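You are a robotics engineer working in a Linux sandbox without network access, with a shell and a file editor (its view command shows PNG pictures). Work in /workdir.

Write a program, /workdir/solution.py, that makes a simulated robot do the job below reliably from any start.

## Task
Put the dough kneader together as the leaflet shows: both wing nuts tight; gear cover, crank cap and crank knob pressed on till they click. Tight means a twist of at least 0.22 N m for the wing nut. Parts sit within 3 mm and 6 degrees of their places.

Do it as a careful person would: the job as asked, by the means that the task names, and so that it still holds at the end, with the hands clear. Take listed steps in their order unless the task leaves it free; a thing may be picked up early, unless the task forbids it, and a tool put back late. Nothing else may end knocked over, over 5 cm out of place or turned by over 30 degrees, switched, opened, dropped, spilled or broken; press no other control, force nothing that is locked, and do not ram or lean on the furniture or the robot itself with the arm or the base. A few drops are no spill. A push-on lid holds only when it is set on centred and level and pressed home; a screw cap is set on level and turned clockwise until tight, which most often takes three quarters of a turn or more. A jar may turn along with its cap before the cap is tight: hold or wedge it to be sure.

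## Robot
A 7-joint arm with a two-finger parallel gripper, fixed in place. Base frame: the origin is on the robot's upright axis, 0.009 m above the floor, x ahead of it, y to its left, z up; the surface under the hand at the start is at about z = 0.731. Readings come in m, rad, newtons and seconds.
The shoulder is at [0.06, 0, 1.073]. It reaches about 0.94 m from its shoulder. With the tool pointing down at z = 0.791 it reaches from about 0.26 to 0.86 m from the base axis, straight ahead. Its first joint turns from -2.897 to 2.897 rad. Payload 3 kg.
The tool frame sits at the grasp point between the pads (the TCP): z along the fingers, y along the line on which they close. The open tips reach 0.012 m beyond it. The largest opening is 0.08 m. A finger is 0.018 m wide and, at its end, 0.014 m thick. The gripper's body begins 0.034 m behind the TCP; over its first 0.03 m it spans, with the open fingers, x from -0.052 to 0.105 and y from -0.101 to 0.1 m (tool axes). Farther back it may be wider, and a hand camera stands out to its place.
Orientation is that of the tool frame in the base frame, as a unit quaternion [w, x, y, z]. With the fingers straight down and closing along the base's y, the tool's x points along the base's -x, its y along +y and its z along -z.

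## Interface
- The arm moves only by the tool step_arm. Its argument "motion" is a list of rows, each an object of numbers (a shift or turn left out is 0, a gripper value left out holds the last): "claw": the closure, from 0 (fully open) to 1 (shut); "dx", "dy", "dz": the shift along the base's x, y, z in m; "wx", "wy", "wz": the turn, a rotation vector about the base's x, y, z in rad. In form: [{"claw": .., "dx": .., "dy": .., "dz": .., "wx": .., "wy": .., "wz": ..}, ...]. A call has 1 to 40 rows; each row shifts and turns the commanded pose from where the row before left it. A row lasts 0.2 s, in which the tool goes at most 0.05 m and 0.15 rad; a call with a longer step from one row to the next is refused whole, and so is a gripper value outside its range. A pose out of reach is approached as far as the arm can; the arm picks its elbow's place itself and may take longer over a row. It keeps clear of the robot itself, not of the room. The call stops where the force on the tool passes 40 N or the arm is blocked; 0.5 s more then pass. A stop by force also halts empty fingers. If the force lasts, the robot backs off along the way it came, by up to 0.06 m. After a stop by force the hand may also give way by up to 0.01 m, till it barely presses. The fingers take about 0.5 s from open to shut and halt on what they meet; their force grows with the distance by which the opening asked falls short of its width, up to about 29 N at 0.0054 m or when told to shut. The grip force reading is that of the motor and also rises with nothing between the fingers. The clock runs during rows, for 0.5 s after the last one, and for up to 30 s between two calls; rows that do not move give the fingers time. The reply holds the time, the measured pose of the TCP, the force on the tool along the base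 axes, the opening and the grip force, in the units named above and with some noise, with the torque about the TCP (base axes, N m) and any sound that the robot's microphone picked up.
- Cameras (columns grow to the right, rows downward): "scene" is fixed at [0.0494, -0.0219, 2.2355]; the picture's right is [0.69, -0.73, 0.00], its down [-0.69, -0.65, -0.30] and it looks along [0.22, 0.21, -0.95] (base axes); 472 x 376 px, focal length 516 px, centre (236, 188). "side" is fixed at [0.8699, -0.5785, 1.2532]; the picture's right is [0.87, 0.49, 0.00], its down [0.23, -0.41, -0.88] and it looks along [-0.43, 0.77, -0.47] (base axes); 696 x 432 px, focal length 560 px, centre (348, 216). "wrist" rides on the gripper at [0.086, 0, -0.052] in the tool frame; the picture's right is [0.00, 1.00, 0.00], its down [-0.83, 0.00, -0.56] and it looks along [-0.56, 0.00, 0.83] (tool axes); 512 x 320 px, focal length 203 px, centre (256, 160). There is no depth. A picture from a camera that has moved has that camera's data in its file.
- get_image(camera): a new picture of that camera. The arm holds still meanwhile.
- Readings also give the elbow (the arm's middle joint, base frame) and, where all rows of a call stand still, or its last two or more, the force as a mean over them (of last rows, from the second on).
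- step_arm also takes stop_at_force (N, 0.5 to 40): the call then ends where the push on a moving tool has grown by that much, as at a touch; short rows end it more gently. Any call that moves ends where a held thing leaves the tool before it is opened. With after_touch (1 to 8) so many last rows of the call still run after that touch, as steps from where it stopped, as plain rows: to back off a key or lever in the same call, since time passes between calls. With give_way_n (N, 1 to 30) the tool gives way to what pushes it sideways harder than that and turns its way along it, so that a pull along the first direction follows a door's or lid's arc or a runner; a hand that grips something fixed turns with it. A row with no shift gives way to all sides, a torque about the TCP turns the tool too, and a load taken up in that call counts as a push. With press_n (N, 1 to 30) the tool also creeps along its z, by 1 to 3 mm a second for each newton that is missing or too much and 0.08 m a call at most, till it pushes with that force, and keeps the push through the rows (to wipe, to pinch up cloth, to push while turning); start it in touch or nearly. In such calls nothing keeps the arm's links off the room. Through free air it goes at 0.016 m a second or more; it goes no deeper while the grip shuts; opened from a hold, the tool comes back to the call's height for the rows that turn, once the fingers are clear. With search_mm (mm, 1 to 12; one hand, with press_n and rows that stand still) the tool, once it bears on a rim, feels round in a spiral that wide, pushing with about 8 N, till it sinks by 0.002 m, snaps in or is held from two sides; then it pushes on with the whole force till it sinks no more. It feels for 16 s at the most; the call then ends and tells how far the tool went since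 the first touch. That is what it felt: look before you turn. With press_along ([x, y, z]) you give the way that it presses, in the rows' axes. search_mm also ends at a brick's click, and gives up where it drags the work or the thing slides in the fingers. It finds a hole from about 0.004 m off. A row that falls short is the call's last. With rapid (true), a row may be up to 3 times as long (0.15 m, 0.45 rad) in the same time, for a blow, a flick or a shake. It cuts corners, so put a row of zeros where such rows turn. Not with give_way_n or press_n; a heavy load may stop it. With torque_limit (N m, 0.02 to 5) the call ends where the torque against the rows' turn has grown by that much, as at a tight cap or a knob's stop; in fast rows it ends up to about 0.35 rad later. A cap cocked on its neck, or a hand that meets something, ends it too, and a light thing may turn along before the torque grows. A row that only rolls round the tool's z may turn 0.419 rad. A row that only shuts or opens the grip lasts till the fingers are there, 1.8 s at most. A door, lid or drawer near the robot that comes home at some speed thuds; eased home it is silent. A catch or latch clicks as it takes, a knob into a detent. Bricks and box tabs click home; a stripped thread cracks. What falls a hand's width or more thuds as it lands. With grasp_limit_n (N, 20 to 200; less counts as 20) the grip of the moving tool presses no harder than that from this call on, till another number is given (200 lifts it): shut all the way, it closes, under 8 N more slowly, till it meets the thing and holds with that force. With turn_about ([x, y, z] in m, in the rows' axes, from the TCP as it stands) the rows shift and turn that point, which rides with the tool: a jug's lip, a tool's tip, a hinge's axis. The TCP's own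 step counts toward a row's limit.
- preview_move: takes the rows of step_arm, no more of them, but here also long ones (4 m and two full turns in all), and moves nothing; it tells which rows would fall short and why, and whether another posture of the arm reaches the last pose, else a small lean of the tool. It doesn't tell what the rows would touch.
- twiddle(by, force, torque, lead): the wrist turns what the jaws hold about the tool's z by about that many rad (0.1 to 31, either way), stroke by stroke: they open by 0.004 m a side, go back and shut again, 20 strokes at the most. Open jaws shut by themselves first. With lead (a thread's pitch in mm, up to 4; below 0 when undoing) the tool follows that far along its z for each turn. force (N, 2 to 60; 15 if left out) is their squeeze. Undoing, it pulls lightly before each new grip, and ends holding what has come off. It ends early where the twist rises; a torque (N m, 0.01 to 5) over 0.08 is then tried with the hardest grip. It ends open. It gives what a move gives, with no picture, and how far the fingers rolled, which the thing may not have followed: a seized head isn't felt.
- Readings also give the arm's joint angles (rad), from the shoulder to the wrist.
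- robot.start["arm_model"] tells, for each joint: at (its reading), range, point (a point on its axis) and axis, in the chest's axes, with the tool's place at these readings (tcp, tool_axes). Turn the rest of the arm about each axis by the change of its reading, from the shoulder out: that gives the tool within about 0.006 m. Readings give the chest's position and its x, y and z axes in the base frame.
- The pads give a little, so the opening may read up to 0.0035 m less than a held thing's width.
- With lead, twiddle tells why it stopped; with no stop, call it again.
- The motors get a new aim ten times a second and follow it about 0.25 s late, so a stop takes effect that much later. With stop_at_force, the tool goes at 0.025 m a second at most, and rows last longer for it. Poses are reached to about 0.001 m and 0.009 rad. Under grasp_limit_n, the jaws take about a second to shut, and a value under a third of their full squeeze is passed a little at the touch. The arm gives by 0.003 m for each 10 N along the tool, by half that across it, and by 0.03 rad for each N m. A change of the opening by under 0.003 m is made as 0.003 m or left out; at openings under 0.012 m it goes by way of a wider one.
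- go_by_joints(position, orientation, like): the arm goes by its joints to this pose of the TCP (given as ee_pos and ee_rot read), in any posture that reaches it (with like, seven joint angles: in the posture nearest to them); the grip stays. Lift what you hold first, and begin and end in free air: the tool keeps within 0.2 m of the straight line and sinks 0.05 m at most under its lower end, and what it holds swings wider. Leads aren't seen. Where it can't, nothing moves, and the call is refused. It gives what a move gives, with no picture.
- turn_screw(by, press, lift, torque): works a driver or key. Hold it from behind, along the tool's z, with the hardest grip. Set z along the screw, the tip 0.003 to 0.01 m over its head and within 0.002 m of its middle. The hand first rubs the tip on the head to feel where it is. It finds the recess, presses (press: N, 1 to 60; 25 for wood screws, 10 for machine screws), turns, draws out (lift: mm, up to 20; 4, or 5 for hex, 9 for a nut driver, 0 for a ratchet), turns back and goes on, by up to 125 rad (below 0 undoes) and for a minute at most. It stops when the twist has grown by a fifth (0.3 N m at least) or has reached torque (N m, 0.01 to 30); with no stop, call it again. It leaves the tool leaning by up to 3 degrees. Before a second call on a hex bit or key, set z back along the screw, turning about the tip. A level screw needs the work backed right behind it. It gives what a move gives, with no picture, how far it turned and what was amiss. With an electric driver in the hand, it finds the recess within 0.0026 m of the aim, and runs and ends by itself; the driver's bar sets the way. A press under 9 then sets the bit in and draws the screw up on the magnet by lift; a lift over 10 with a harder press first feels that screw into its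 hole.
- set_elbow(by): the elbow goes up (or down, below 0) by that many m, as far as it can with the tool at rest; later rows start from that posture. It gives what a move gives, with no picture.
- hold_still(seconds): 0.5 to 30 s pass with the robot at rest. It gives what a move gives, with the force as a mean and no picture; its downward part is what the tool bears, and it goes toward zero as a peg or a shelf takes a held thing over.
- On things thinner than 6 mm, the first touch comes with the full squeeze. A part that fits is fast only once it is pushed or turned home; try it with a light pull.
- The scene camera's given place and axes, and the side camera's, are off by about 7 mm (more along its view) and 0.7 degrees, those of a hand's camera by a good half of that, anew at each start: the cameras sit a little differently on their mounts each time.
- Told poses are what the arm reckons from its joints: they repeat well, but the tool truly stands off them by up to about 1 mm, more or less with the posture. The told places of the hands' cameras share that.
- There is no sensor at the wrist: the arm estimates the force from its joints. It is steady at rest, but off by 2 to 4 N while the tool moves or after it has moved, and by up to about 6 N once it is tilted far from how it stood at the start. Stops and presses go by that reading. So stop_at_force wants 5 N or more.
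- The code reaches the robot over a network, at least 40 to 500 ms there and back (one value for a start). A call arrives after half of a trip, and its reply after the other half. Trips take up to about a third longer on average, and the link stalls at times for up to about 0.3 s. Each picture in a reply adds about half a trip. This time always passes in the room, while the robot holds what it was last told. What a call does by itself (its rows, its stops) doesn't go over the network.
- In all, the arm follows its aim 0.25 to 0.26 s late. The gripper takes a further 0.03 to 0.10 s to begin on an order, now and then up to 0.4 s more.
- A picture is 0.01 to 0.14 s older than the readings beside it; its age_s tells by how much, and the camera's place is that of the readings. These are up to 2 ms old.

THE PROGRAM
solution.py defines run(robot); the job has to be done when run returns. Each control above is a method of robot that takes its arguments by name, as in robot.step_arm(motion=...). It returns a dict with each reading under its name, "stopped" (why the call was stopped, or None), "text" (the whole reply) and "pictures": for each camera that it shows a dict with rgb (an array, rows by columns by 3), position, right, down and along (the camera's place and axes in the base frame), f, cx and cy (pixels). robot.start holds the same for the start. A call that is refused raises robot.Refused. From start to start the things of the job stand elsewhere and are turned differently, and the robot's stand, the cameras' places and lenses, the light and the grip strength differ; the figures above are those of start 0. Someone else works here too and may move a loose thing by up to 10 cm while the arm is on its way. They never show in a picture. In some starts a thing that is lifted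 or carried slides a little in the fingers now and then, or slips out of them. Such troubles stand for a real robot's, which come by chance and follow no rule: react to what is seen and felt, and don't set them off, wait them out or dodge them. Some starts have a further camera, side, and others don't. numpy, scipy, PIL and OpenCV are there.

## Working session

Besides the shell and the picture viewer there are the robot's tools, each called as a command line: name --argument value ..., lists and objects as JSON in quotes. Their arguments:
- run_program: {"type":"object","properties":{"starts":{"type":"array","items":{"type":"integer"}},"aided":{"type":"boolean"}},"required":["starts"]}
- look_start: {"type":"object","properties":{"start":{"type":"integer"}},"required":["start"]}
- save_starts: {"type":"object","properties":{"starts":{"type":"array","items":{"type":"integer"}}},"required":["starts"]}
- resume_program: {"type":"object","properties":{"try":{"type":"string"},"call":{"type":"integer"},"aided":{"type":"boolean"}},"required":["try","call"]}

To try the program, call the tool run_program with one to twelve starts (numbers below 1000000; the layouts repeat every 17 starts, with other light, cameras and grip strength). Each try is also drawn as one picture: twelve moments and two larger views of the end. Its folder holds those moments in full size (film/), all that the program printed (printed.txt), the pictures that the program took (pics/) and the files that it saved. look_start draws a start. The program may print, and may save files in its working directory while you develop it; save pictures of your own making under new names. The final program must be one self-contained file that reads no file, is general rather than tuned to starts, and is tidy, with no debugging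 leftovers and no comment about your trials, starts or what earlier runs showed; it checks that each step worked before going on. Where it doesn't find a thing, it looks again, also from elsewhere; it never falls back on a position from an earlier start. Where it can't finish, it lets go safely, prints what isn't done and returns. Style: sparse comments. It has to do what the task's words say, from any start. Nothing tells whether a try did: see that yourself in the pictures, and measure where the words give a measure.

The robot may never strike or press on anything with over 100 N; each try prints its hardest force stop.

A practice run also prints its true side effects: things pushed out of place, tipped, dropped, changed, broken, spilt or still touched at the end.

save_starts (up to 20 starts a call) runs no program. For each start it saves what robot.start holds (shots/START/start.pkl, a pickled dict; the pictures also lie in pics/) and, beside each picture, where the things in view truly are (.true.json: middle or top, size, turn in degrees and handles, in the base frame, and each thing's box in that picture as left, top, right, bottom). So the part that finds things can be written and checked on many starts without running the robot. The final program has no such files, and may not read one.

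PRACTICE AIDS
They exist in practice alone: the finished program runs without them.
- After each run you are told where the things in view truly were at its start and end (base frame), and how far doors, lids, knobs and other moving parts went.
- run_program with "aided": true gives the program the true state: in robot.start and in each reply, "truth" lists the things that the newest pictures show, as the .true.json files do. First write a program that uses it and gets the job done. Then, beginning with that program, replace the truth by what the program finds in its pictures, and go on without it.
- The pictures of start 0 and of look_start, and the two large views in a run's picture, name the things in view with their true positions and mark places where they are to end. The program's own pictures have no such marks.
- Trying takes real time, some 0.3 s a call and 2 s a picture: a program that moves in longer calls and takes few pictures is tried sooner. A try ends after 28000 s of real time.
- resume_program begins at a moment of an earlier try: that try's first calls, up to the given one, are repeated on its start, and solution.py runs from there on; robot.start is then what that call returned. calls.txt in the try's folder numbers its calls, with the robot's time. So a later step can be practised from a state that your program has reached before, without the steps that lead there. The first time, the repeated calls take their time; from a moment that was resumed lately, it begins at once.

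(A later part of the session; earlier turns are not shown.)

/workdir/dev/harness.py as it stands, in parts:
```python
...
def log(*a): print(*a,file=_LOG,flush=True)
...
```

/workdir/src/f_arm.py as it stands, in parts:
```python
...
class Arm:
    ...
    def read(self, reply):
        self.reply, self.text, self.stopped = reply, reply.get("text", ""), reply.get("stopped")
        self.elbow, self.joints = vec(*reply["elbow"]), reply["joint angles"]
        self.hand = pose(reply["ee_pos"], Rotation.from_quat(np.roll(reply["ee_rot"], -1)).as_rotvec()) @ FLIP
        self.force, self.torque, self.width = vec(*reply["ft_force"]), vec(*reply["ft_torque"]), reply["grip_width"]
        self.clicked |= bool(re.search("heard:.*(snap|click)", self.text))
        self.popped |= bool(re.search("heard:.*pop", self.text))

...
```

```bash
cd /workdir && sed -n 255,354p src/h_handle.py; sed -n 1,105p src/i_job.py
```

```text
        rest = leaving_pose(self.held, self.hold)[0]
        cloud, grip = apply(rest, kind.shape.cloud), GRIPS[kind.name][0]
        span = norm(cloud[:, :2]).max() + 0.03 * ramp(rest[2, 2], 1, 0.9) + cloud[:, 2].min()
        mess = maximum_filter(cv2.GaussianBlur(ground.mess, (0, 0), 1), int(2 * (0.7 * span + 0.025) / ground.CELL))
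        spots, mess = ground.grid[::8, ::8].reshape(-1, 3), mess[::8, ::8].ravel()
        spots = np.c_[spots[:, :2], ground.floor(spots)]
        gaps = cKDTree(points[:, :2]).query(spots[:, :2])[0] - span
        costs = (10 * mess + 20 * ramp(gaps, 0.08, 0.01) ** 2 + 2 * norm(spots - self.arm.hand[:3, 3])
                 + 100 * ramp(abs(norm(spots[:, :2] - SHOULDER[:2]) - 0.55), 0.22, 0.4))

        def effort(T):
            leaving = self.strain(points, T @ inv(self.hold), self.arm.width + 0.01)
            if leaving >= BLOCKED:
                return 3 * leaving
            spot = apply(T, kind.middle)
            spot[2] = ground.floor(spot)
            if rest[2, 2] < 0.7:
                hands = [leaning(spot + 0.02 * UP, np.arctan2(T[1, 2], T[0, 2]) + np.pi, 0.52)]
            else:
                hands = [standing(spot, yaw_of(T)) @ frame @ shift(z=grip.back)
                         for frame in grip.frames[::len(grip.frames) // 2]]
            return leaving + min(BLOCKED / 2, *(self.strain(points, hand, 0.08) for hand in hands))

        T, _ = cheapest([(standing(spots[k], yaw) @ rest, costs[k])
                         for k in np.argsort(costs)[:250] for yaw in np.arange(12) * TURN / 12], effort)
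        log('  spot', show(inv(self.base.T) @ T), '%.1f' % _, 'hand lean %.0f' % np.degrees(norm(tilt_of(T @ inv(self.hold)))))
        return T

    def put_down(self, points):
        thing, hand = self.held, self.free_spot(points) @ inv(self.hold)
        self.travel(reachable(shift(z=0.03) @ hand))
        self.arm.line(shift(z=-1 * MM) @ hand, 2 * MM, stop_at_force=7)
        self.let_go()
        thing.T, thing.fallen = self.grounded(thing), thing.T[2, 2] < 0.99
        thing.set_downs += 1

    def ways_out(self, thing, points):
        """The best shifts of a thing towards open ground, with their costs."""
        tree, cloud, floor, ways = cKDTree(points[:, :2]), thing.cloud, self.ground.floor, []
        for way in at_height(polygon(0.04, 16), 0):
            gaps = np.array([tree.query((cloud + part * way)[:, :2])[0] for part in (0.3, 0.6, 1)])
            cramped = (ramp(gaps.min(1), 0.1, 0) ** 3 + 3 * (gaps < 2.5 * MM).mean(1)).sum()
            around = thing.middle + way + at_height(polygon(thing.kind.size + 0.02, 12), 0)
            uphill = np.mean(floor(around) > max(floor(cloud).max(), cloud[:, 2].min() + 4 * MM))
            again = sum(norm((thing.middle + way - T[:3, 3])[:2]) < 0.02 for T in thing.misses)
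            brink = ramp(self.ground.at(self.ground.inland, thing.middle + way), 0.04, 0)
            ways.append((way, 20 * cramped + 60 * uphill + 20 * again + 100 * brink ** 2
                         + 250 * ramp(abs(radius(thing.middle + way) - 0.52), 0.22, 0.42)))
        ways.sort(key=second)
        return [(way, cost - ways[0][1]) for way, cost in ways[:6]]

    def drag(self, thing):
        """Draws a thing that can't be taken out of its corner, with the shut fingers on its top."""
        self.felt = self.felt[:0]
        arm, points, top, hands = self.arm, self.obstacles(thing), thing.top, []
        ways, rim = self.ways_out(thing, points), (min(thing.cloud, key=radius) - top) * (1, 1, 0)
        for share, yaw, lean, side in itertools.product((0, 0.25, 0.45), np.arange(24) * TURN / 24,
                                                        np.arange(-6, 9) / 7.5, np.arange(-2, 3) / 5):
            edge = leaning(top + share * rim, yaw_of(self.base.T) + yaw, lean) @ pose(turn=(side, 0, 0))
            hand = edge @ shift(np.sign(lean) * 9 * MM, np.sign(side) * 12 * MM, 12 * MM)
            again = sum(alike(hand, T, 0.01, 0.3) for T in thing.misses)
            hands.append((hand, 10 * abs(lean) + 30 * abs(side) + 20 * share + 8 * again))

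        def best_way(hand):
            start = barred(self.strain(points, hand, 0))
            return cheapest([(way, cost + start) for way, cost in ways],
                            lambda way: max(barred(self.strain(points, pose(way) @ hand, 0)) - start, 0))

        hand, _ = cheapest(hands, lambda hand: best_way(hand)[1])
        if hand is None:
            raise Trouble(f"the {thing.kind.name} can't be reached")
        way = best_way(hand)[0]
        log('  drag', show(inv(self.base.T) @ hand), way @ self.base.T[:3, :3] * 1000, '%.1f' % _, 'roll %.2f' % roll_of(hand), Forearm(pose(way) @ hand).room(points, 0))
        thing.misses.append(hand)
        self.travel(reachable(hand @ shift(z=0.045)), 0)
        over = shift(z=4 * MM) @ hand
        arm.follow(straight(arm.aim, over, 3 * MM) + straight(over, shift(z=-0.014) @ hand, 2 * MM), stop_at_force=7)
        arm.line(pose(way) @ arm.aim, 2 * MM, press_n=7, press_along=[0, 0, -1])
        arm.rise(6 * MM)
        arm.withdraw(0.045)
        thing.T, thing.leads, thing.fallen = pose(0.8 * way) @ thing.T, [(thing.T, 1)], True

    def seize(self, thing, goals):
        """Takes the thing or else drags it; True if it is then held so that it can go to one of the goals."""
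        grasp, direct = self.choose_grasp(thing, goals, self.obstacles(thing))
        if grasp:
            self.take(thing, grasp)
        else:
            self.drag(thing)
        return direct

    def fetch(self, thing, goals):
        """Takes the thing for one of the goals, setting it down on the way if need be."""
        for _ in range(5):
            self.locate(thing)
            if self.seize(thing, goals):
                return
            if self.held:
                self.put_down(self.obstacles())
        raise Trouble(f"the {thing.kind.name} can't be taken as it lies")


# ---------------------------------------------------------------- the job

class Seat:
    """Where a part goes on the base (mm). It meets its mate at the height entry above that, is pushed
    from the height snug on and let go at the height loose. rub: the circle and turn that work it in."""

    def __init__(self, name, x, z, entry, mate, snug=1.5, loose=0.0, push=8, rub=(1.2, 0.25), clicks=False):
        self.name, self.mate, self.push, self.rub, self.clicks = name, mate, push, rub, clicks
        self.place, self.entry, self.snug, self.loose = vec(x, 0, z) * MM, entry * MM, snug * MM, loose * MM
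        self.toll = 0

    def near(self, other):
        return other is not None and abs(other.place[0] - self.place[0]) < 0.05

    def ways(self):
        """Where the hand can't follow it down, a part is let go just inside its entry."""
        short = copy.copy(self)
        short.loose = max(self.loose, self.entry / 2, self.entry - 0.025)
        short.snug, short.push, short.clicks, short.toll = short.loose + 2 * MM, 0, False, 10
        return [self] if self.loose or self.name in ("bowl", "bridge") else [self, short]


STEPS = [
    Seat("bowl", 0, DECK, 5, "base", snug=2.6, rub=(2.5, 0)),
    Seat("shaft", 0, 30, 20, "bowl"),
    Seat("blade", 0, 34, 105.5, "shaft", snug=48, loose=46, push=0, rub=(1, 0.2)),
    *[Seat("sleeve", x, DECK, POST_TOP - DECK, "base") for x in (-POST_X, POST_X)],
    Seat("bridge", 0, 125, POST_TOP - 125, "base", push=12, rub=(1.2, 0.008)),
    *[Seat("washer", x, BRIDGE_TOP, 9.6, "base", snug=8.2, loose=5.5, push=0) for x in (-POST_X, POST_X)],
    *[Seat("nut", x, 134.6, 8, "base", snug=9, loose=7.5, push=5) for x in (-POST_X, POST_X)],
    Seat("bush", 0, 125, 35, "shaft", snug=6.5, push=30),
    Seat("gear", 0, 141, 19, "shaft", rub=(0.8, 0.2)),
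    Seat("pinion", PIN_X, BRIDGE_TOP, 21.5, "gear", rub=(0.6, 0.3)),
    Seat("cover", 0, BRIDGE_TOP, 19, "pinion", snug=4, push=30, rub=(1, 0.03), clicks=True),
    Seat("dripper", DRIPPER_X, 117.5, 15.5, "bridge", snug=2.5),
    Seat("rod", ROD_X, 68.3, 64.7, "bridge"),
    Seat("crank", PIN_X, 170, 20, "pinion", snug=2.5, rub=(0.8, 0.15)),
    # These two share a step. The knob goes first, as pressing it would lever the cap off.
    Seat("knob", PIN_X + CRANK_ARM, 178, 20, "crank", snug=6, push=30, clicks=True),
    Seat("cap", PIN_X, 183.5, 7, "crank", snug=3.8, push=30, clicks=True),
]


def spiral(k):
    return 0.45 * MM * np.sqrt(k) * heading(2.4 * k)


class Job(Handler):
    reviewed = None

    def nominal(self, seat):
        return self.base.T @ pose(seat.place)

    def goals(self, seat):
        """The poses in which the part sits right, and how far its mate's top stands off them."""
        bridge, mate = self.part("bridge"), self.part(seat.mate)
        T = self.nominal(seat)
        if bridge and mate is not self.base:
            T = at_level(standing(apply(bridge.T, seat.place * (1, 0, 0)), yaw_of(bridge.T)), T[2, 3])
        offset, period = np.zeros(3), KINDS[seat.name].period or TURN / 24
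        if mate is not None:
            turned = yaw_of(inv(T) @ mate.T)
            if seat.mate == "shaft":
                offset = (apply(mate.T, 0.13 * UP) - T[:3, 3]) * (1, 1, 0)
            elif seat.name == "knob":
                T = mate.T @ shift(CRANK_ARM * MM, 0, 8 * MM)
            elif seat.name in ("shaft", "crank", "cap"):
                T[:2, 3] = apply(mate.T, UP * dict(bowl=25, pinion=50, crank=17)[seat.mate] * MM)[:2]
            if seat.name in ("blade", "gear", "crank"):
                T = T @ spin(wrap(turned, TURN / 6))
            elif seat.name == "pinion":
                T = T @ spin(-2.2 * wrap(turned, mate.kind.period))
        period = np.pi if seat.name in HEXES else period
        return [T @ spin(angle) for angle in np.arange(0, TURN - 0.01, period)], offset

    def review(self, seat, *things):
        """Looks closely at a seat and corrects the poses of the base, the bridge and these things."""
        top = apply(self.nominal(seat), UP * SHAPES[seat.name].bounds[1, 2])
        views = self.circle(top)
        shape = self.base.kind.shape
        T, edges = fit(shape, self.base.T, self.seeing(views, self.base), (3, 3, 1, 0, 0, 2), (4, 2.5, 1.5, 1, 0.7))
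        if edges < 0.75:
            widely = fit(shape, T, views, (20, 20, 1, 0, 0, 9), np.geomspace(16, 0.7, 10))
            T, edges = max((T, edges), widely, key=second)
        log('  review base', show(inv(self.base.T) @ T), '%.2f' % edges)
        if edges > 0.55:
            self.move(self.base, T)
        else:
            self.locate(self.base)
            views = self.circle(apply(self.nominal(seat), UP * SHAPES[seat.name].bounds[1, 2]))
        bridge = self.part("bridge")
        if bridge:
            bridge.T, _ = fit(bridge.kind.shape, bridge.T, self.seeing(views, bridge), (1, 1, 0, 0, 0, 0.5))
            log('  review bridge', show(inv(self.base.T) @ bridge.T))
        for thing in dict.fromkeys(things):
            if thing not in (None, self.base) and (thing is not bridge or seat.name == "bridge"):
                kind = thing.kind
                self.seeing(views, thing)
                T, thing.merit = refine(kind, thing.T, views, 3)
                T = levelled(kind, T, views)
                if kind.name == seat.name or thing.merit > 0.6 and norm((T - thing.T)[:3, 3]) < 3 * MM:
                    thing.T = keyed(kind, T, views) if kind.name == "pinion" else T
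                log('  review', kind.name, show(inv(self.base.T) @ thing.T), '%.2f' % thing.merit)
```

```bash
cd /workdir && cat src/g_bench.py; cat dev/dv.py; cat tmp/g9.py
```

```text
# ---------------------------------------------------------------- finding the things

SURE, LIKELY = 0.88, 0.72
SURVEY = ((0, .1), (-.2, .12), (-.42, .1), (-.48, -.1), (-.3, -.16), (-.12, -.16), (.06, -.16), (.24, -.16),
          (.45, -.15), (.52, .04), (.32, 0), (.16, .02), (.22, .27), (.42, .25))


class Thing:
    def __init__(self, kind):
        self.kind, self.T, self.merit = kind, None, 0
        self.fitted = self.fallen = False
        self.leads, self.not_at, self.misses, self.set_downs = [], [], [], 0

    @property
    def middle(self):
        return apply(self.T, self.kind.middle)

    @property
    def cloud(self):
        return apply(self.T, self.kind.shape.cloud)

    @property
    def top(self):
        return vec(*self.middle[:2], self.cloud[:, 2].max())


def overview(place, height=0.3):
    r = radius(place)
    out = r - np.clip(r - 0.05, 0.25, 0.61)
    return viewing(place, bearing(place), np.arctan2(out, height) - 0.597, np.hypot(out, height))


def thinned(points):
    points = points[np.argsort(-points[:, 2])]
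    cells = np.floor(points / (3 * MM, 3 * MM, 8 * MM)) @ (1e7, 1e3, 1)
    return points[np.unique(cells, return_index=True)[1]]


class Bench:
    """Knows where the things are and moves the hand between them."""

    def __init__(self, robot):
        self.arm = Arm(robot)
        self.things = [Thing(kind) for kind in KINDS.values()
                       for _ in range(2 if kind.name in ("sleeve", "nut", "washer") else 1)]
        self.base, self.held = self.things[0], None
        self.hold = self.pinch = np.eye(4)
        self.felt, self.props, self.doubted = np.zeros((0, 3)), [], np.zeros(3)
        self.table = self.stations = self.ground = None

    def part(self, name, fitted=True):
        return next((thing for thing in self.things
                     if thing.kind.name == name and (thing.fitted == fitted or thing is self.base)), None)

    def lying(self, *but):
        return [thing for thing in self.things if thing.T is not None and thing is not self.held and thing not in but]

    def obstacles(self, *but):
        clouds = [thing.cloud for thing in self.lying(*but)]
        return thinned(np.vstack([self.felt, self.ground.fence] + self.props + clouds))

    def skyline(self):
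        return max(thing.top[2] for thing in self.lying())

    def seeing(self, views, *things):
        """The views, told what may hide these things in them."""
        for view in views:
            view.covers = [(other.kind.shape, other.T) for other in self.lying(*things)]
            if self.held and self.held not in things:
                view.covers.append((self.held.kind.shape, view.hand @ self.hold))
        return views

    def bulk(self, opening=None):
        """Boxes round the hand and what it holds."""
        boxes = np.r_[hand_boxes(self.arm.width), finger_boxes(opening or self.arm.width)]
        if self.held:
            load = apply(self.hold, self.held.kind.shape.cloud)
            boxes = np.r_[boxes, [(load.min(0), load.max(0))]]
        return boxes

    def mind_forearm(self, points, T):
        """Makes sure that the forearm will be clear when the hand goes on to T."""
        if T[2, 2] < 0.9 or Forearm(T, self.arm.elbow).room(points, self.table) < 0.015:
            self.arm.raise_elbow()
        log('   forearm %.0f' % (1000 * Forearm(T, self.arm.elbow).room(points, self.table))) if Forearm(T, self.arm.elbow).room(points, self.table) < 0.03 else 0
        if Forearm(T, self.arm.elbow).room(points, self.table) < 4 * MM:
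            raise Trouble("the forearm has no room")

    def travel(self, T, opening=None):
        """Goes up as far as need be, across and down to T; by touch where the way down is tight."""
        arm, points, boxes = self.arm, self.obstacles(), self.bulk(opening)

        def clear(hand, margin=4 * MM):
            return (room(points, hand, boxes) > margin and lowest(hand, BODY) > self.table + 0.06
                    and min(room(points, hand, BODY), leeway(points, hand, self.table + 0.04)) > 0.015)

        far = norm((T - arm.aim)[:2, 3]) > 0.12
        floor = 0.02 + (self.skyline() if far else self.table)
        for top in max(arm.aim[2, 3], T[2, 3]) + np.arange(0, 0.4, 0.01):
            ends = reachable(at_level(arm.aim, top)), reachable(at_level(T, top))
            if (min(lowest(end, boxes) for end in ends) > floor
                    and all(clear(hand, 0.015) for hand in swing(*ends, 0.025, 0.2))):
                break
        stride, turn = (0.035, 0.13) if self.held else (0.06, 0.3)
        low = [ends[1], *itertools.takewhile(clear, straight(ends[1], T, 0.01))][-1]
        near = reachable(at_level(T, min(top, low[2, 3] + 0.04)))
        path = straight(arm.aim, ends[0], 0.03) + [ends[0]] + swing(*ends, stride, turn) + [ends[1]]
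        path += straight(ends[1], near, 0.025) + straight(near, low, 0.01) + [low] * 2
        done = arm.follow(list(map(reachable, path)), opening, rapid=not self.held)
        if done:
            self.mind_forearm(points, T)
        if done and not alike(low, T, 1 * MM, 0.01):
            log('   tight', show(inv(T) @ low))
            done = arm.line(T, 4 * MM, stop_at_force=12)
        log('   travel stopped', extra(arm), show(inv(T) @ arm.hand), arm.joints) if not done else 0
        if not done and not alike(arm.hand, T, 0.01, 0.05):
            raise Trouble("the arm was stopped on its way")
        arm.trust(0.3)

    def look_from(self, T):
        """A picture from well above the things."""
        self.arm.follow(swing(self.arm.aim, T, 0.08, 0.33) + [T] * 3, 0.08, rapid=True)
        self.arm.raise_elbow()
        return self.arm.look()

    def circle(self, place):
        """Close pictures from three sides of a place."""
        arm, points, views = self.arm, self.obstacles(), []
        if abs(arm.joints[2]) > 1.6 and not self.held:
            way = bearing(self.base.middle)
            self.travel(at_level(standing(SHOULDER + 0.59 * heading(way), way), self.table + 0.32))
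            log('  untwist', arm.joints)
            arm.untwist()
            log('  untwisted', arm.joints, extra(arm))
        opening = None if self.held else 0.08
        rolls = (-1.2, 0, 1.2) if radius(place) > 0.81 else (-1.3, 0.8, 2.9)
        for roll in rolls[::1 if roll_of(arm.aim) < rolls[1] else -1]:
            for rise in np.arange(0.04, 0.3, 0.01):
                hand = reachable(standing(place + UP * rise, bearing(place) + roll))
                if (room(points, hand, self.bulk(opening)) > 0.02 and hand[2, 3] > self.table + 0.07
                        and leeway(points, hand, self.table) > 0.02):
                    break
            self.travel(hand, opening)
            views.append(arm.look())
        arm.raise_elbow()
        return views

    def plausible(self, thing, T, merit):
        """Whether the thing can lie at T: on something, and not where another thing shows better."""
        cloud, middle = apply(T, thing.kind.shape.cloud[::3]), apply(T, thing.kind.middle)
        for other in self.lying(thing):
            buried = other.kind.shape.hides(apply(inv(other.T), cloud + 2 * MM * UP), apply(inv(other.T), middle + UP))
            solid = other is self.base or other.merit > SURE > merit and other.kind.name not in ("bowl", "bridge")
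            if buried.mean() > (0.1 if solid else 0.9):
                return False
        highest = 0.2 if thing.fallen and norm((middle - self.base.middle)[:2]) < 0.15 else 0.026
        return -8 * MM < cloud[:, 2].min() - self.table < highest and not self.ground.at(self.ground.foreign, middle)

    def places(self, thing, views, rest):
        """Where the thing's tint shows: on the table, the base or, after a fall, the bridge."""
        grids, bridge = [self.ground.grid], self.part("bridge")
        if thing.fallen:
            grids += [level_grid(self.base.T @ shift(z=z * MM), (-0.15, 0.15), (-half, half), Ground.CELL)
                      for z, half in [(DECK, 0.09)] + [(BRIDGE_TOP, 0.04)] * bool(bridge)]
        places, merits = map(np.concatenate, zip(*[likely_places(thing.kind, views, grid, rest) for grid in grids]))
        return [place for place in places[np.argsort(-merits)] if not self.ground.at(self.ground.foreign, place)
                and all(norm((place - other)[:2]) > 0.02 for other in thing.not_at)]

    def search(self, thing, views):
        """The poses in which the views may show the thing, with their merits, best first."""
        kind, leads = thing.kind, []
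        self.seeing(views, thing)
        for rests, tries in ((kind.rests[:1], 30), (kind.rests[1:], 5)):
            for place in self.places(thing, views, rests[0])[:tries] if rests else []:
                if leads and leads[0][1] > SURE:
                    break
                T, merit = max((identify(kind, place, views, rest) for rest in rests), key=second)
                if merit > 0.5 and self.plausible(thing, T, merit):
                    leads = sorted(leads + [(T, merit)], key=second, reverse=True)
        return leads[:3]

    def look_over(self, places):
        """Pictures from above of these places on the table."""
        height = max(0.3, self.skyline() - self.table + 0.15)
        self.arm.line(reachable(at_level(self.arm.aim, max(self.arm.aim[2, 3], self.table + height - 0.1))), 0.03)
        return [self.look_from(overview(place, height)) for place in places]

    def survey(self):
        """Finds the base, the seat of the camera and then all the parts."""
        arm, base = self.arm, self.base
        views = [View(picture, np.eye(4)) for name, picture in arm.robot.start["pictures"].items() if name != "wrist"]
        views.append(arm.look())
        grid = level_grid(shift(z=0.74), (-0.3, 0.95), (-0.9, 0.9), 0.01)
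        for place in likely_places(base.kind, views, grid)[0][:3]:
            views = [self.look_from(viewing(place, bearing(place) + roll, lean, 0.36))
                     for roll, lean in ((-1.5, -0.1), (0, -0.2), (1.5, -0.1), (3, -0.3))]
            place = [*likely_places(base.kind, views, grid)[0], place][0]
            base.T, base.merit = identify(base.kind, place, views, np.eye(4))
            log('base', show(base.T), base.merit)
            if base.merit > 0.5:
                break
        else:
            raise Trouble("the base is nowhere to be seen")
        facing = bearing(place) - np.pi / 2
        base.T = standing(base.T[:3, 3], facing + wrap(yaw_of(base.T) - facing, np.pi))
        self.table = base.T[2, 3]
        self.stations = apply(base.T, at_height(SURVEY, 0))
        self.take_stock(views + self.look_over(self.stations))
        for thing in self.things:
            if thing.merit < SURE:
                with contextlib.suppress(Trouble):
                    self.locate(thing)
        self.note_props()

    def note_props(self):
        """The pegs and bars on which parts stand stay behind on the boards."""
        for thing in self.lying():
            if thing.kind.name in PROPS and thing.T[2, 3] > self.table + 5 * MM and thing.T[2, 2] > 0.98:
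                yaw = yaw_of(thing.T if thing.kind.period else self.base.T)
                self.props.append(apply(standing(thing.T[:3, 3], yaw), PROPS[thing.kind.name].cloud))

    def take_stock(self, views):
        base = self.base
        base.T = calibrate(self.arm.seat, base.kind.shape, base.T, views)
        self.table, self.ground = base.T[2, 3], Ground(base.T)
        for thing in self.things[1:]:
            (thing.T, thing.merit), *thing.leads = self.search(thing, views) or [(None, 0)]
            log(thing.kind.name, thing.T is not None and show(inv(base.T) @ thing.T), '%.2f' % thing.merit)
            if thing.kind.name == "cover":
                self.ground.chart(self.seeing(views))

    def examine(self, thing, views):
        """The thing's pose and merit in close views of the place where it should be."""
        kind = thing.kind
        self.seeing(views, thing)
        T, merit = refine(kind, thing.T, views, 6)
        log('  closeup', kind.name, show(inv(thing.T) @ T), '%.2f' % merit)
        if merit < SURE or T[2, 2] < 0.99 or thing.fallen:
            place = vec(*thing.middle[:2], max(self.table, thing.cloud[:, 2].min() - 8 * MM))
            tries = [(T, merit)] + [identify(kind, place, views, rest) for rest in kind.rests]
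            best = max(tries, key=second)[1]
            enough = np.clip(0.8, best - 0.2, best)
            T, merit = max(tries, key=lambda found: (found[1] >= enough, evidence(kind, found[0], views)))
            log('  rescan', kind.name, show(inv(self.base.T) @ T), '%.2f' % merit, np.array([m for _, m in tries]))
        T = levelled(kind, T, views)
        return keyed(kind, T, views) if kind.name in HEXES else T, merit

    def confirm(self, thing):
        """How well close pictures show the thing about where it is thought to be."""
        for _ in range(2):
            T, merit = self.examine(thing, self.circle(thing.top))
            if merit < 0.55 or not self.plausible(thing, T, merit):
                break
            moved = norm(apply(T, thing.kind.middle) - thing.middle)
            self.move(thing, T)
            if moved < 0.015:
                return merit
        return 0

    def locate(self, thing):
        """Looks closely at a thing, and further and further round if it has gone.
        A faint sighting counts for more the longer no better one turns up."""
        rounds = [self.stations + 0.02 * k * heading(2 * k) for k in (1, 2, 3)]
        leads, thing.leads, best = thing.leads, [], (None, 0)
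        if thing.T is not None:
            leads = [(thing.T, thing.merit)] * bool(thing.merit) + leads
            rounds.insert(0, at_height(thing.middle[:2] + polygon(0.09, 4, bearing(thing.middle)), self.table))
        for searches, places in enumerate([None] + rounds):
            if searches:
                leads = self.search(thing, self.look_over(places))
                log('  searched', thing.kind.name, [(show(inv(self.base.T) @ T), '%.2f' % m) for T, m in leads])
            for T, _ in leads:
                self.move(thing, T)
                merit = self.confirm(thing)
                best = max(best, (thing.T, merit), key=second)
                if merit > LIKELY:
                    break
                thing.not_at += [thing.middle] * (searches > 1)
            if best[1] > LIKELY - 0.04 * searches:
                thing.merit = best[1]
                return self.move(thing, best[0])
        thing.not_at = []
        raise Lost(f"the {thing.kind.name} is nowhere to be seen")

    def move(self, thing, T):
        """Notes a new pose; what is fitted moves with the base."""
        if thing is self.base:
            T = standing(T[:3, 3], yaw_of(thing.T) + wrap(yaw_of(T) - yaw_of(thing.T), np.pi))
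            self.table = T[2, 3]
            for part in self.things:
                if part.fitted:
                    part.T = T @ inv(thing.T) @ part.T
        thing.T = T
import os;os.environ['OMP_NUM_THREADS']='1';os.environ['OPENBLAS_NUM_THREADS']='1'
import sys,glob,pickle,time;sys.path.insert(0,'/workdir/dev')
from mont import mont
for f in sorted(glob.glob('/workdir/src/*.py')): exec(compile(open(f).read(),f,'exec'))
np.set_printoptions(precision=2,suppress=True,linewidth=200)
def show(T): return f"{T[:3,3]*1000} yaw {np.degrees(yaw_of(T)):.1f} tilt {np.degrees(norm(tilt_of(T))):.1f}"
def over(shape,T,v,size=380,pad=1.15,draw=True,focus=None):
    uv=v.project(apply(T,shape.cloud if focus is None else focus));c=(uv.min(0)+uv.max(0))/2;h=max((uv.max(0)-uv.min(0)).max()/2*pad,8);k=size/2/h
    M=np.array([[-k,0,size/2+k*c[0]],[0,-k,size/2+k*c[1]]])
    im=cv2.warpAffine(v.rgb[:,:,::-1].copy(),M,(size,size),flags=cv2.INTER_CUBIC)
    if draw:
        o=Outline(shape,T,v)
        for p in v.project(apply(T,o.points)):
            q=M@[*p,1];cv2.circle(im,(int(q[0]*16),int(q[1]*16)),12,(255,0,255),-1,cv2.LINE_AA,4)
    return im
def truthT(t): return standing(vec(*t['centre'][:2],t['foot_top_z'][0]),np.radians(t['yaw']))
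STARTS=[0,1,2,3,4,5,6,7,8,9,10,11,12,13,15,16]
def load(st):
    S=pickle.load(open(glob.glob(f'/workdir/runs/00[67]_start{st}/shots.pkl')[0],'rb'));C=np.eye(4)
    V=[View(s['pic'],C,0.08) for s in S];T={t['name']:truthT(t) for t in S[0]['truth']}
    calibrate(C,SHAPES['bridge'],T['kneader bridge'],V[14:23])
    th={}
    for s in S:
        for t in s['truth']: th[(t['name'],round(t['centre'][0],2),round(t['centre'][1],2))]=t
    return V,T,list(th.values()),C
NAMES={'dough blade':'blade','post washer':'washer','steel pinion':'pinion','water dripper':'dripper','gear cover':'cover','brass bush':'bush','large gear':'gear','breaker rod':'rod','drive shaft':'shaft','pillar sleeve':'sleeve','kneader base':'base','kneader crank':'crank','kneader bowl':'bowl','kneader bridge':'bridge','wing nut':'nut','crank knob':'knob','crank cap':'cap'}
def truth_parts(th):
    out=[]
    for t in th:
        n=NAMES[t['name']];c=SHAPES[n].cloud;m=(c.min(0)+c.max(0))/2;T=truthT(t)@shift(-m[0],-m[1])
        if not any(a==n and norm(T[:3,3]-b[:3,3])<.01 for a,b,_ in out): out.append((n,T,t))
    return out
import json
cv2.setNumThreads(1)
def pic(f):
    j=json.load(open(f[:-4]+'.json'));j['rgb']=cv2.imread(f)[:,:,::-1];return j
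def pics(run): return sorted(glob.glob(f'/workdir/runs/{run}/pics/*_wrist.png'),key=lambda f:int(f.split('/')[-1].split('_')[0]))
from pm import picfile
def log(*a): print(*a)
class R0: start=dict(pictures=dict(wrist=pic('/workdir/start0/pics/000_wrist.png')),ee_pos=[.4,.2,1.05],ee_rot=[0,0,1,0],ft_force=[0,0,0],ft_torque=[0,0,0],grip_width=.08,elbow=[.06,0,2],**{'joint angles':[0]*7})
def state(run,tag,first=None):
    d=pickle.load(open(f'/workdir/runs/{run}/state_{tag}.pkl','rb'));b=Job(R0);b.arm.seat[:]=d['seat']
    vars(b).update(pickle.load(open(f'/workdir/runs/{first or run}/state_survey.pkl','rb'))['d']);vars(b).update(d['d'])
    for t,v in zip(b.things,d['things']): vars(t).update(v)
    return b
import re
def survey_views(run):
    C=np.eye(4);fs=[f for f in pics(run) if not f.endswith('/000_wrist.png')][:18];V=[View(pic(f),C,0.08) for f in fs]
    v=[float(x) for x in re.findall(r'-?\d+\.?\d*',open(f'/workdir/runs/{run}/log.txt').readline())]
    f=bearing(vec(*v[:3])/1000)-np.pi/2
    return V,calibrate(C,SHAPES['base'],standing(vec(*v[:3])/1000,f+wrap(np.radians(v[3])-f,np.pi)),V),C
def restore(d,b=None):
    b=b or Job(R0);b.arm.seat[:]=d['seat'];vars(b).update(d['d'])
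    if 'ground' in d: b.ground=Ground(np.eye(4));vars(b.ground).update(d['ground'])
    for t,v in zip(b.things,d['things']): vars(t).update(v)
    return b
def stock(st): return restore(pickle.load(open(f'/workdir/tmp/stock{st}.pkl','rb')))
def state(run,tag,first=None): return restore(pickle.load(open(f'/workdir/runs/{run}/state_{tag}.pkl','rb')),restore(pickle.load(open(f'/workdir/runs/{first or run}/state_survey.pkl','rb'))))
def rel(b,T): return show(inv(b.base.T)@T)
__name__='x';exec(open('/workdir/tmp/g7.py').read())
for name in sys.argv[1].split():
    rng=np.random.default_rng(len(name)+ord(name[0]))
    k=[s.name for s in STEPS].index(name);s=STEPS[k]
    out=[];t0=time.time()
    for trial in range(int(sys.argv[2])):
        st=int(rng.integers(17));b=fresh(st);rest=KINDS[name].rests[min(trial%2 or name in('pinion','knob','rod','dripper'),len(KINDS[name].rests)-1)]
        for p in STEPS[:k]: t=b.part(p.name,False);t.T,t.fitted=b.goals(p)[0][0],True
        t=b.part(name,False);tree=cKDTree(b.obstacles(t)[:,:2]);side=np.sign(apply(inv(b.base.T),t.middle)[0])
        for _ in range(999):
            p=apply(b.base.T,vec(side*rng.uniform(.1,.19),rng.uniform(-.08,.08),0))
            t.T=standing(p,rng.uniform(0,7))@pose(-apply(rest,t.kind.middle))@rest;t.T=b.grounded(t);q=apply(inv(b.base.T),t.middle)
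            if tree.query(t.cloud[:,:2])[0].min()>1*MM and np.ptp(b.ground.floor(t.cloud))==0 and not SHAPES['base'].hides(q[None]*(1,1,0),q+UP)[0]: break
        r='';where=str((q[:2]*1000).astype(int))
        for _ in range(6):
            g,d=b.choose_grasp(t,[],b.obstacles(t))
            if g is None:
                try: b.drag(t);r+='d';continue
                except Trouble: r+=f'X{st}'+where;break
            r+='G';break
        else: r+='LOOP'+where
        out.append(r)
    print(name,' '.join(out),'%.0fs'%((time.time()-t0)/len(out)),flush=True)
```

View /workdir/runs/051_start132/film.png

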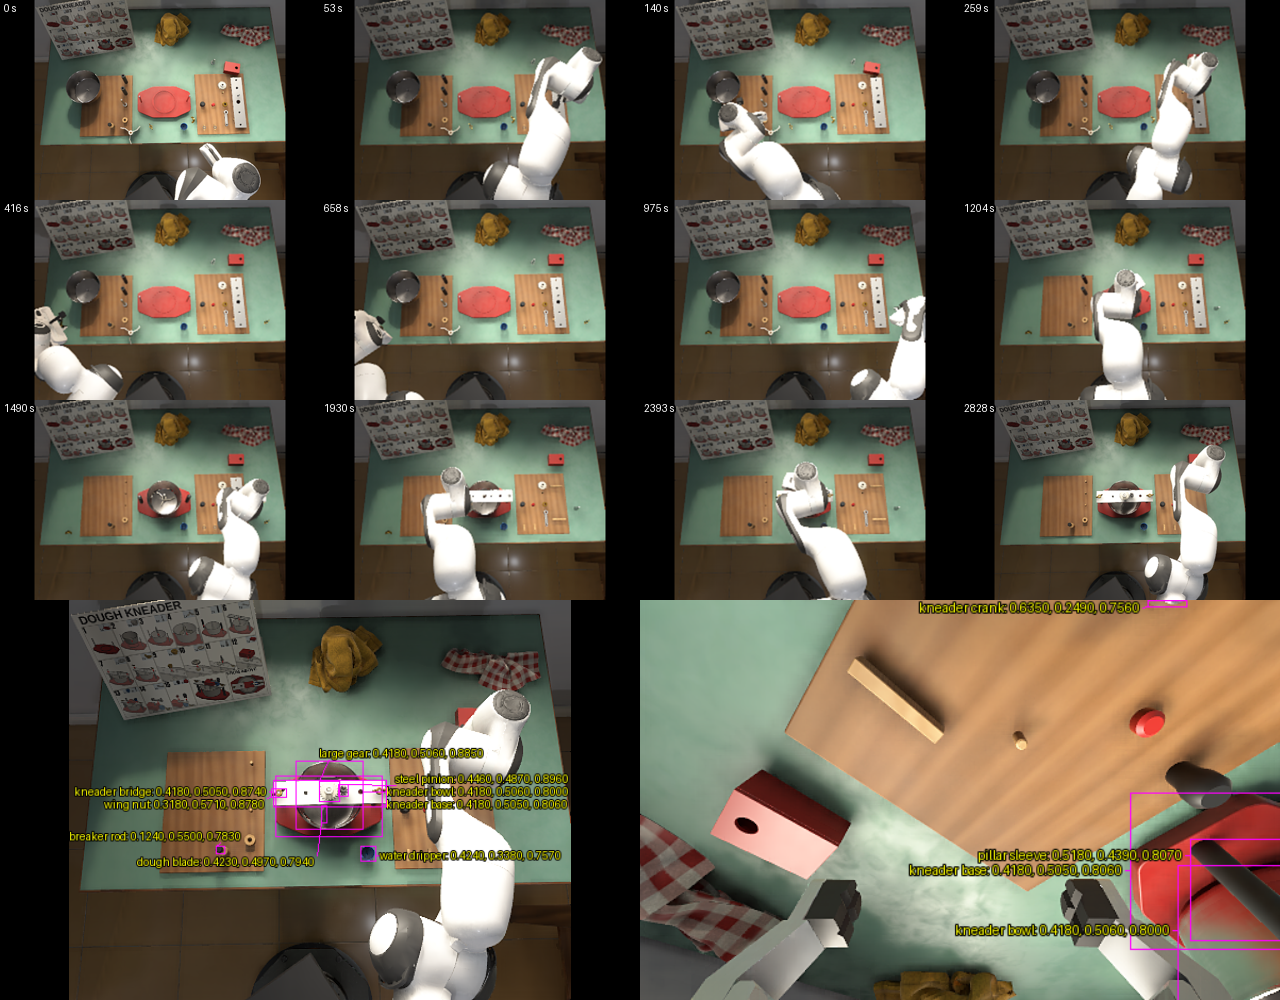

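```bash
cd /workdir && grep -n -i "cover\|^base" runs/043_start115/printed.txt | head; for r in runs/0[345]*_start*; do [ -f $r/log.txt ] && grep -q "^cover" $r/log.txt && python3 - "$r" <<'E'
import sys,re,numpy as np
r=sys.argv[1];L=open(r+'/log.txt').read().split('\n')
f=lambda l:[float(x) for x in re.findall(r'-?\d+\.?\d*(?:e[+-]\d+)?',l)]
b=f(L[0]);c=f([l for l in L if l.startswith('cover')][0])
fa=np.degrees(np.arctan2(b[1],b[0]))-90;y=np.radians(fa+(b[3]-fa+90)%180-90)
p=np.array(b[:2])+np.array([[np.cos(y),-np.sin(y)],[np.sin(y),np.cos(y)]])@c[:2]
g=[l for l in L if 'grasp cover' in l][:1]
rr=np.hypot(p[0]-60,p[1])
if rr>780: print(r,int(r.split('start')[1])%17,c[:6],'r %.0f'%rr,g)
E
done; cat src/f_arm.py
```

```text
runs/030_start54 3 [351.42, 217.03, -1.04, 89.4, 0.0, -0.0] r 853 ['  grasp cover 5.0 [ 11.69   0.   -31.91] yaw -0.0 tilt [ 0. 15.] cost 5.4 roll 0.31 lean 15 w 58 True']
runs/030_start64 13 [363.66, 181.18, 3.45, -13.2, -7.3, -0.0] r 884 ['  grasp cover 300.0 None False']
runs/033_start3 3 [351.53, 216.87, -0.7, 89.6, 0.0, -0.0] r 845 ['  grasp cover 5.0 [ 11.69   0.   -31.91] yaw -0.0 tilt [ 0. 15.] cost 5.4 roll 0.32 lean 15 w 58 True']
runs/034_start71 3 [350.77, 217.56, -1.14, 89.7, 0.0, -0.0] r 850 ['  grasp cover 4.9 [-17.51   0.   -22.65] yaw -0.0 tilt [ 0. 22.] cost 3.3 roll 0.31 lean 22 w 58 True']
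runs/035_start80 12 [362.18, 226.38, -0.29, -71.4, 0.0, -0.0] r 886 ['  grasp cover 23.2 [ 23.64   0.   -45.05] yaw 180.0 tilt [ 0. 30.] cost 7.1 roll 0.77 lean 30 w 58 True']
runs/035_start81 13 [363.53, 181.56, 3.37, -13.4, -7.2, -0.2] r 891 ['  grasp cover 300.0 None False']
runs/035_start88 3 [350.84, 217.4, -1.26, 89.7, 0.0, -0.0] r 851 ['  grasp cover 4.9 [-17.51   0.   -22.65] yaw -0.0 tilt [ 0. 22.] cost 3.3 roll 0.30 lean 22 w 58 True']
runs/042_start105 3 [351.31, 217.11, -1.15, 89.6, 0.0, -0.0] r 850 ['  grasp cover 4.9 [-17.51  -0.   -22.65] yaw -0.0 tilt [ 0. 22.] cost 3.3 roll 0.30 lean 22 w 58 True']
runs/051_start131 12 [361.93, 227.01, -1.36, -71.3, 0.0, -0.0] r 877 ['  grasp cover 12.8 [  1.03   0.   -30.14] yaw 180.0 tilt [ 0. 22.] cost 11.3 roll 0.71 lean 25 w 58 True']
runs/051_start132 13 [363.37, 180.94, 4.1, -13.2, -6.6, -0.4] r 890 ['  grasp cover 300.0 None False']


# ---------------------------------------------------------------- the arm

ROLLS = (-1.85, 3.45)
STROKE = (3.3, -1.65)
BODY = MM * np.array([((-25, -103, 34), (25, 103, 60)), ((-34, -104, 60), (34, 104, 125)),
                      ((25, -20, 41), (53, 20, 86)), ((-72, -8, 68), (-34, 8, 100)),
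                      ((-96, -18, 47), (-70, 18, 85)), ((-109, -18, 56), (-96, 18, 85)),
                      ((-47, -91, 107), (47, 47, 150)), ((-55, -55, 150), (55, 55, 300))])
BODY_CORNERS = np.vstack([box_corners(*box) for box in BODY])
FOREARM = MM * np.array([(0, 0, 55), (0, 85, 48), (-50, 80, 45), (-100, 70, 45), (-150, 50, 50), (-200, 25, 55),
                         (-270, 0, 60)])


class Trouble(Exception):
    """A step did not go as planned."""


class Lost(Trouble):
    """Trying again will not help."""


def roll_of(T):
    """The hand's yaw against the arm's bearing, on the side that the last joint can take."""
    return 0.785 + wrap(yaw_of(T) - bearing(T[:3, 3]) - 0.785)


def wrist_of(T):
    """About where the forearm ends."""
    flange = apply(T, UP * 0.207)
    ahead = unit(flange - SHOULDER)
    return flange - 0.088 * unit(ahead - T[:3, 2] * (ahead @ T[:3, 2]))


def overreach(T):
    """How much too far, or below 0 too near, the hand is."""
    distance = norm(wrist_of(T) - SHOULDER)
    return distance - np.clip(distance, 0.22, 0.7175)


def in_reach(T):
    return ROLLS[0] < roll_of(T) < ROLLS[1] and not overreach(T)


def reachable(T):
    """T, moved along the arm's bearing as far as need be."""
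    for _ in range(8):
        excess = overreach(T)
        if not excess:
            break
        T = pose(-1.1 * excess * heading(bearing(T[:3, 3]))) @ T
    return T


def hand_boxes(opening):
    return np.r_[finger_boxes(opening), BODY]


def lowest(T, boxes):
    return T[2, 3] + (boxes * T[2, :3]).min(1).sum(1).min()


def room(points, T, boxes):
    """The gap between the points and the boxes of a hand at T."""
    local = apply(inv(T), points[norm(points[:, :2] - T[:2, 3]) < 0.3])
    local = local[((local > boxes[:, 0].min(0) - 0.04) & (local < boxes[:, 1].max(0) + 0.04)).all(1)]
    gaps = np.maximum(boxes[:, None, 0] - local, local - boxes[:, None, 1])
    return (norm(np.maximum(gaps, 0)) + np.minimum(gaps.max(2), 0)).min(initial=0.04)


class Forearm:
    """About where the forearm is for a hand at T and an elbow on that side. It bulges along the wrist's hinge."""

    def __init__(self, T, elbow=SHOULDER + UP):
        flange, down = apply(T, UP * 0.207), -T[:3, 2]
        left, ahead = heading(bearing(flange) + np.pi / 2), unit(flange - SHOULDER)
        for _ in range(3):
            hinge = np.cross(ahead, down)
            self.bend = hinge @ left
            hinge = unit(hinge + left * max(0.1 - self.bend, 0))
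            crook = unit(np.cross(down, hinge))
            wrist = flange - 0.088 * crook
            span, out = norm(wrist - SHOULDER), unit(wrist - SHOULDER)
            spread = 0.21 + np.arccos(np.clip((0.393 ** 2 + span ** 2 - 0.327 ** 2) / (2 * 0.393 * span), -1, 1))
            aside = unit(np.cross(out, np.cross(out, elbow - SHOULDER)))
            ahead = unit(ahead / 2 + out * np.cos(spread) + aside * np.sin(spread))
        self.roll = 0.785 + wrap(-np.arctan2(crook @ T[:3, 1], crook @ T[:3, 0]) - 0.785)
        self.balls = wrist + FOREARM[:, :2] @ (ahead, hinge)

    def room(self, points, floor):
        high = points[points[:, 2] > self.balls[:, 2].min() - 0.08]
        gaps = norm(high[:, None] - self.balls).min(0, initial=1)
        return (np.minimum(gaps, self.balls[:, 2] - floor) - FOREARM[:, 2]).min()


def leeway(points, T, floor):
    """The forearm's room, to whichever side the arm lets its elbow hang."""
    left = heading(bearing(T[:3, 3]) + np.pi / 2)
    return min(Forearm(T, SHOULDER + UP + side * left).room(points, floor) for side in (-0.5, 0, 0.5))


def at_level(T, z):
    return shift(z=z - T[2, 3]) @ T


def straight(start, end, stride, turn=0.12):
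    way, axis = end[:3, 3] - start[:3, 3], turn_of(inv(start) @ end)
    count = int(np.ceil(max(norm(way) / stride, norm(axis) / turn, 1)))
    return [pose(way * part) @ start @ pose(turn=axis * part) for part in np.arange(1, count + 1) / count]


def swing(start, end, stride, turn):
    """A path round the robot's upright axis."""
    a, b = (np.r_[radius(T[:3, 3]), bearing(T[:3, 3]), T[2, 3], bearing(T[:3, 3]) + roll_of(T), tilt_of(T)]
            for T in (start, end))
    way = b - a
    count = int(np.ceil(max(norm(way[:3] * (1, max(a[0], b[0]), 1)) / stride, norm(way[3:]) / turn, 1)))
    return [standing(SHOULDER * (1, 1, 0) + c[0] * heading(c[1]) + UP * c[2], c[3], c[4:])
            for c in a + np.outer(np.arange(1, count + 1) / count, way)]


class Arm:
    """hand is where the hand is, aim where it was told to be."""

    def __init__(self, robot):
        self.robot, self.seat, self.casts = robot, np.eye(4), []
        self.loaded = self.clicked = self.popped = False
        self.read(robot.start)
        self.aim = self.hand

    def read(self, reply):
        self.reply, self.text, self.stopped = reply, reply.get("text", ""), reply.get("stopped")
        self.elbow, self.joints = vec(*reply["elbow"]), reply["joint angles"]
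        self.hand = pose(reply["ee_pos"], Rotation.from_quat(np.roll(reply["ee_rot"], -1)).as_rotvec()) @ FLIP
        self.force, self.torque, self.width = vec(*reply["ft_force"]), vec(*reply["ft_torque"]), reply["grip_width"]
        self.clicked |= bool(re.search("heard:.*(snap|click)", self.text))
        self.popped |= bool(re.search("heard:.*pop", self.text))

    def rows(self, path):
        """The rows for a path, in round numbers, and the pose at which they end."""
        rows, T = [], self.aim
        for goal in path:
            way, turn = np.round(goal[:3, 3] - T[:3, 3], 4), np.round(turn_of(goal @ inv(T)), 3)
            T = pose(T[:3, 3] + way, turn) @ pose(turn=turn_of(T))
            rows.append(dict(zip(("dx", "dy", "dz", "wx", "wy", "wz"), map(float, np.r_[way, turn]))))
        return rows, T

    def follow(self, path, opening=None, **options):
        """Runs along the poses; False if the arm stopped on the way."""
        scale = 3 if options.get("rapid") else 1
        path = [T for ends in zip([self.aim] + path, path) for T in straight(*ends, 0.049 * scale, 0.147 * scale)]
        for first in range(0, len(path), 40):
            leg = [self.aim] + path[first:first + 40]
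            rows, self.aim = self.rows(leg[1:])
            if opening is not None:
                rows[0]["claw"] = float(np.clip(1 - opening / 0.08, 0, 1))
            self.read(self.robot.step_arm(motion=rows, **options))
            if self.stopped and "line" not in self.stopped:
                self.aim = self.hand
            elif self.stopped or "press_n" in options:
                z = self.hand[2, 3] - max(self.force[2], 0) * 0.3 * MM
                if self.stopped:
                    self.aim = min(leg, key=lambda T: norm((T - at_level(self.hand, z))[:3, 3]))
                self.aim = at_level(self.aim, z)
            if not alike(self.aim, self.hand, 6 * MM, 0.04):
                self.aim = self.hand
            if self.loaded and self.width < 1 * MM:
                self.loaded = False
                raise Trouble("the part slipped out of the fingers")
            if self.stopped:
                return False
        return True

    def trust(self, share):
        """In free air, takes part of the hand's miss as an error of the aim."""
        miss = inv(self.aim) @ self.hand
        self.aim = self.aim @ pose(share * miss[:3, 3], share * turn_of(miss))

    def line(self, T, stride=0.012, **options):
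        return self.follow(straight(self.aim, T, stride) + [T], **options)

    def rise(self, height, stride=0.012, **options):
        return self.line(shift(z=height) @ self.aim, stride, **options)

    def withdraw(self, distance):
        """Backs away along the fingers."""
        T = reachable(self.aim @ shift(z=distance))
        return any(self.line(T, stride * MM) for stride in (8, 3, 3))

    def settle(self, T, points=np.zeros((1, 3)), tolerance=0.3 * MM):
        """Brings the hand to T so that these points of it are closely in place."""
        for _ in range(5):
            if not self.follow(straight(self.aim, shift(z=2 * MM) @ T, 4 * MM) + [T] * 3, stop_at_force=12):
                return False
            self.trust(0.6)
            if norm((apply(self.hand, points) - apply(T, points))[:, :2]).max() < tolerance:
                break
        return True

    def jaws(self, opening, **options):
        self.follow([self.aim], opening, **options)

    def press(self, force, rows=6):
        self.follow([self.aim] * rows, press_n=force, press_along=[0, 0, -1])

    def ease(self):
        if self.force[2] > 14:
            self.press(5)

    def raise_elbow(self):
        aside = (self.elbow - SHOULDER) @ heading(bearing(wrist_of(self.hand)) + np.pi / 2)
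        if abs(aside) > 0.04:
            self.read(self.robot.set_elbow(by=0.3))
            self.aim = self.hand

    def untwist(self):
        """Turns the upper arm back to the middle of its range; the hand has to be in free air."""
        here = dict(position=self.reply["ee_pos"], orientation=self.reply["ee_rot"])
        with contextlib.suppress(self.robot.Refused):
            self.read(self.robot.go_by_joints(**here, like=[float(bearing(self.hand[:3, 3])), 0, 0, *self.joints[3:]]))
            self.aim = self.hand

    def look(self):
        view = View(self.robot.get_image(camera="wrist")["pictures"]["wrist"], self.seat, self.width)
        if self.width > 0.075 or not self.casts:
            self.casts.append(cast_of(view))
        self.hand, view.cast = view.hand, np.median(self.casts[-30:], 0)
        return view
```

```bash
cd /workdir && sed -n 60,95p runs/051_start132/calls.txt | cut -c1-200; grep -n "" runs/051_start132/texts.txt | sed -n 1,10p | cut -c1-300; cat tmp/flow.py
```

```text
60 139.7 s step_arm
61 140.3 s get_image
62 142.1 s set_elbow
63 148.9 s step_arm
64 149.4 s get_image
65 152.9 s step_arm
66 153.5 s get_image
67 157.2 s step_arm
68 157.6 s get_image
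69 162.8 s step_arm
70 168.6 s step_arm
71 174.0 s step_arm
72 175.3 s step_arm
73 177.7 s step_arm
74 181.8 s step_arm
75 182.2 s get_image
76 185.6 s step_arm
77 186.1 s get_image
78 189.5 s step_arm
79 189.9 s get_image
80 197.0 s step_arm
81 197.5 s get_image
82 201.0 s step_arm
83 201.4 s get_image
84 204.9 s step_arm
85 205.4 s get_image
86 212.0 s step_arm
87 212.5 s get_image
88 216.2 s step_arm
89 216.6 s get_image
90 220.0 s step_arm
91 220.5 s get_image
92 227.6 s step_arm
93 228.1 s get_image
94 231.5 s step_arm
95 231.9 s get_image
1:# 1 get_image {'camera': 'wrist'} 
2: taken
3:# 2 step_arm {'motion': 9, 'rapid': True} 
4: t: 3.3
5:ee_pos: [0.3985, 0.4776, 0.994]
6:ee_rot: [-0.048, 0.344, 0.937, 0.019]
7:ft_force: [0.6, -0.8, 1.8]
8:mean force: [0.77, -0.1, 1.76]
9:ft_torque: [-0.04, 0.03, 0.0]
10:grip_width: 0.08
import sys;sys.path.insert(0,'/workdir/dev')
from dv import *
run=sys.argv[1];lo,hi=int(sys.argv[2]),int(sys.argv[3])
fs=[f for f in pics(run) if lo<=int(f.split('/')[-1].split('_')[0])<=hi]
T=[]
for f in fs:
    im=cv2.resize(cv2.imread(f),(192,120),interpolation=cv2.INTER_AREA);cv2.putText(im,f.split('/')[-1][:-10],(3,14),0,0.5,(0,255,255),2);T.append(im)
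T+=[T[0]*0]*(-len(T)%8)
cv2.imwrite('/workdir/tmp/w.png',np.vstack([np.hstack(T[i:i+8]) for i in range(0,len(T),8)]))
```

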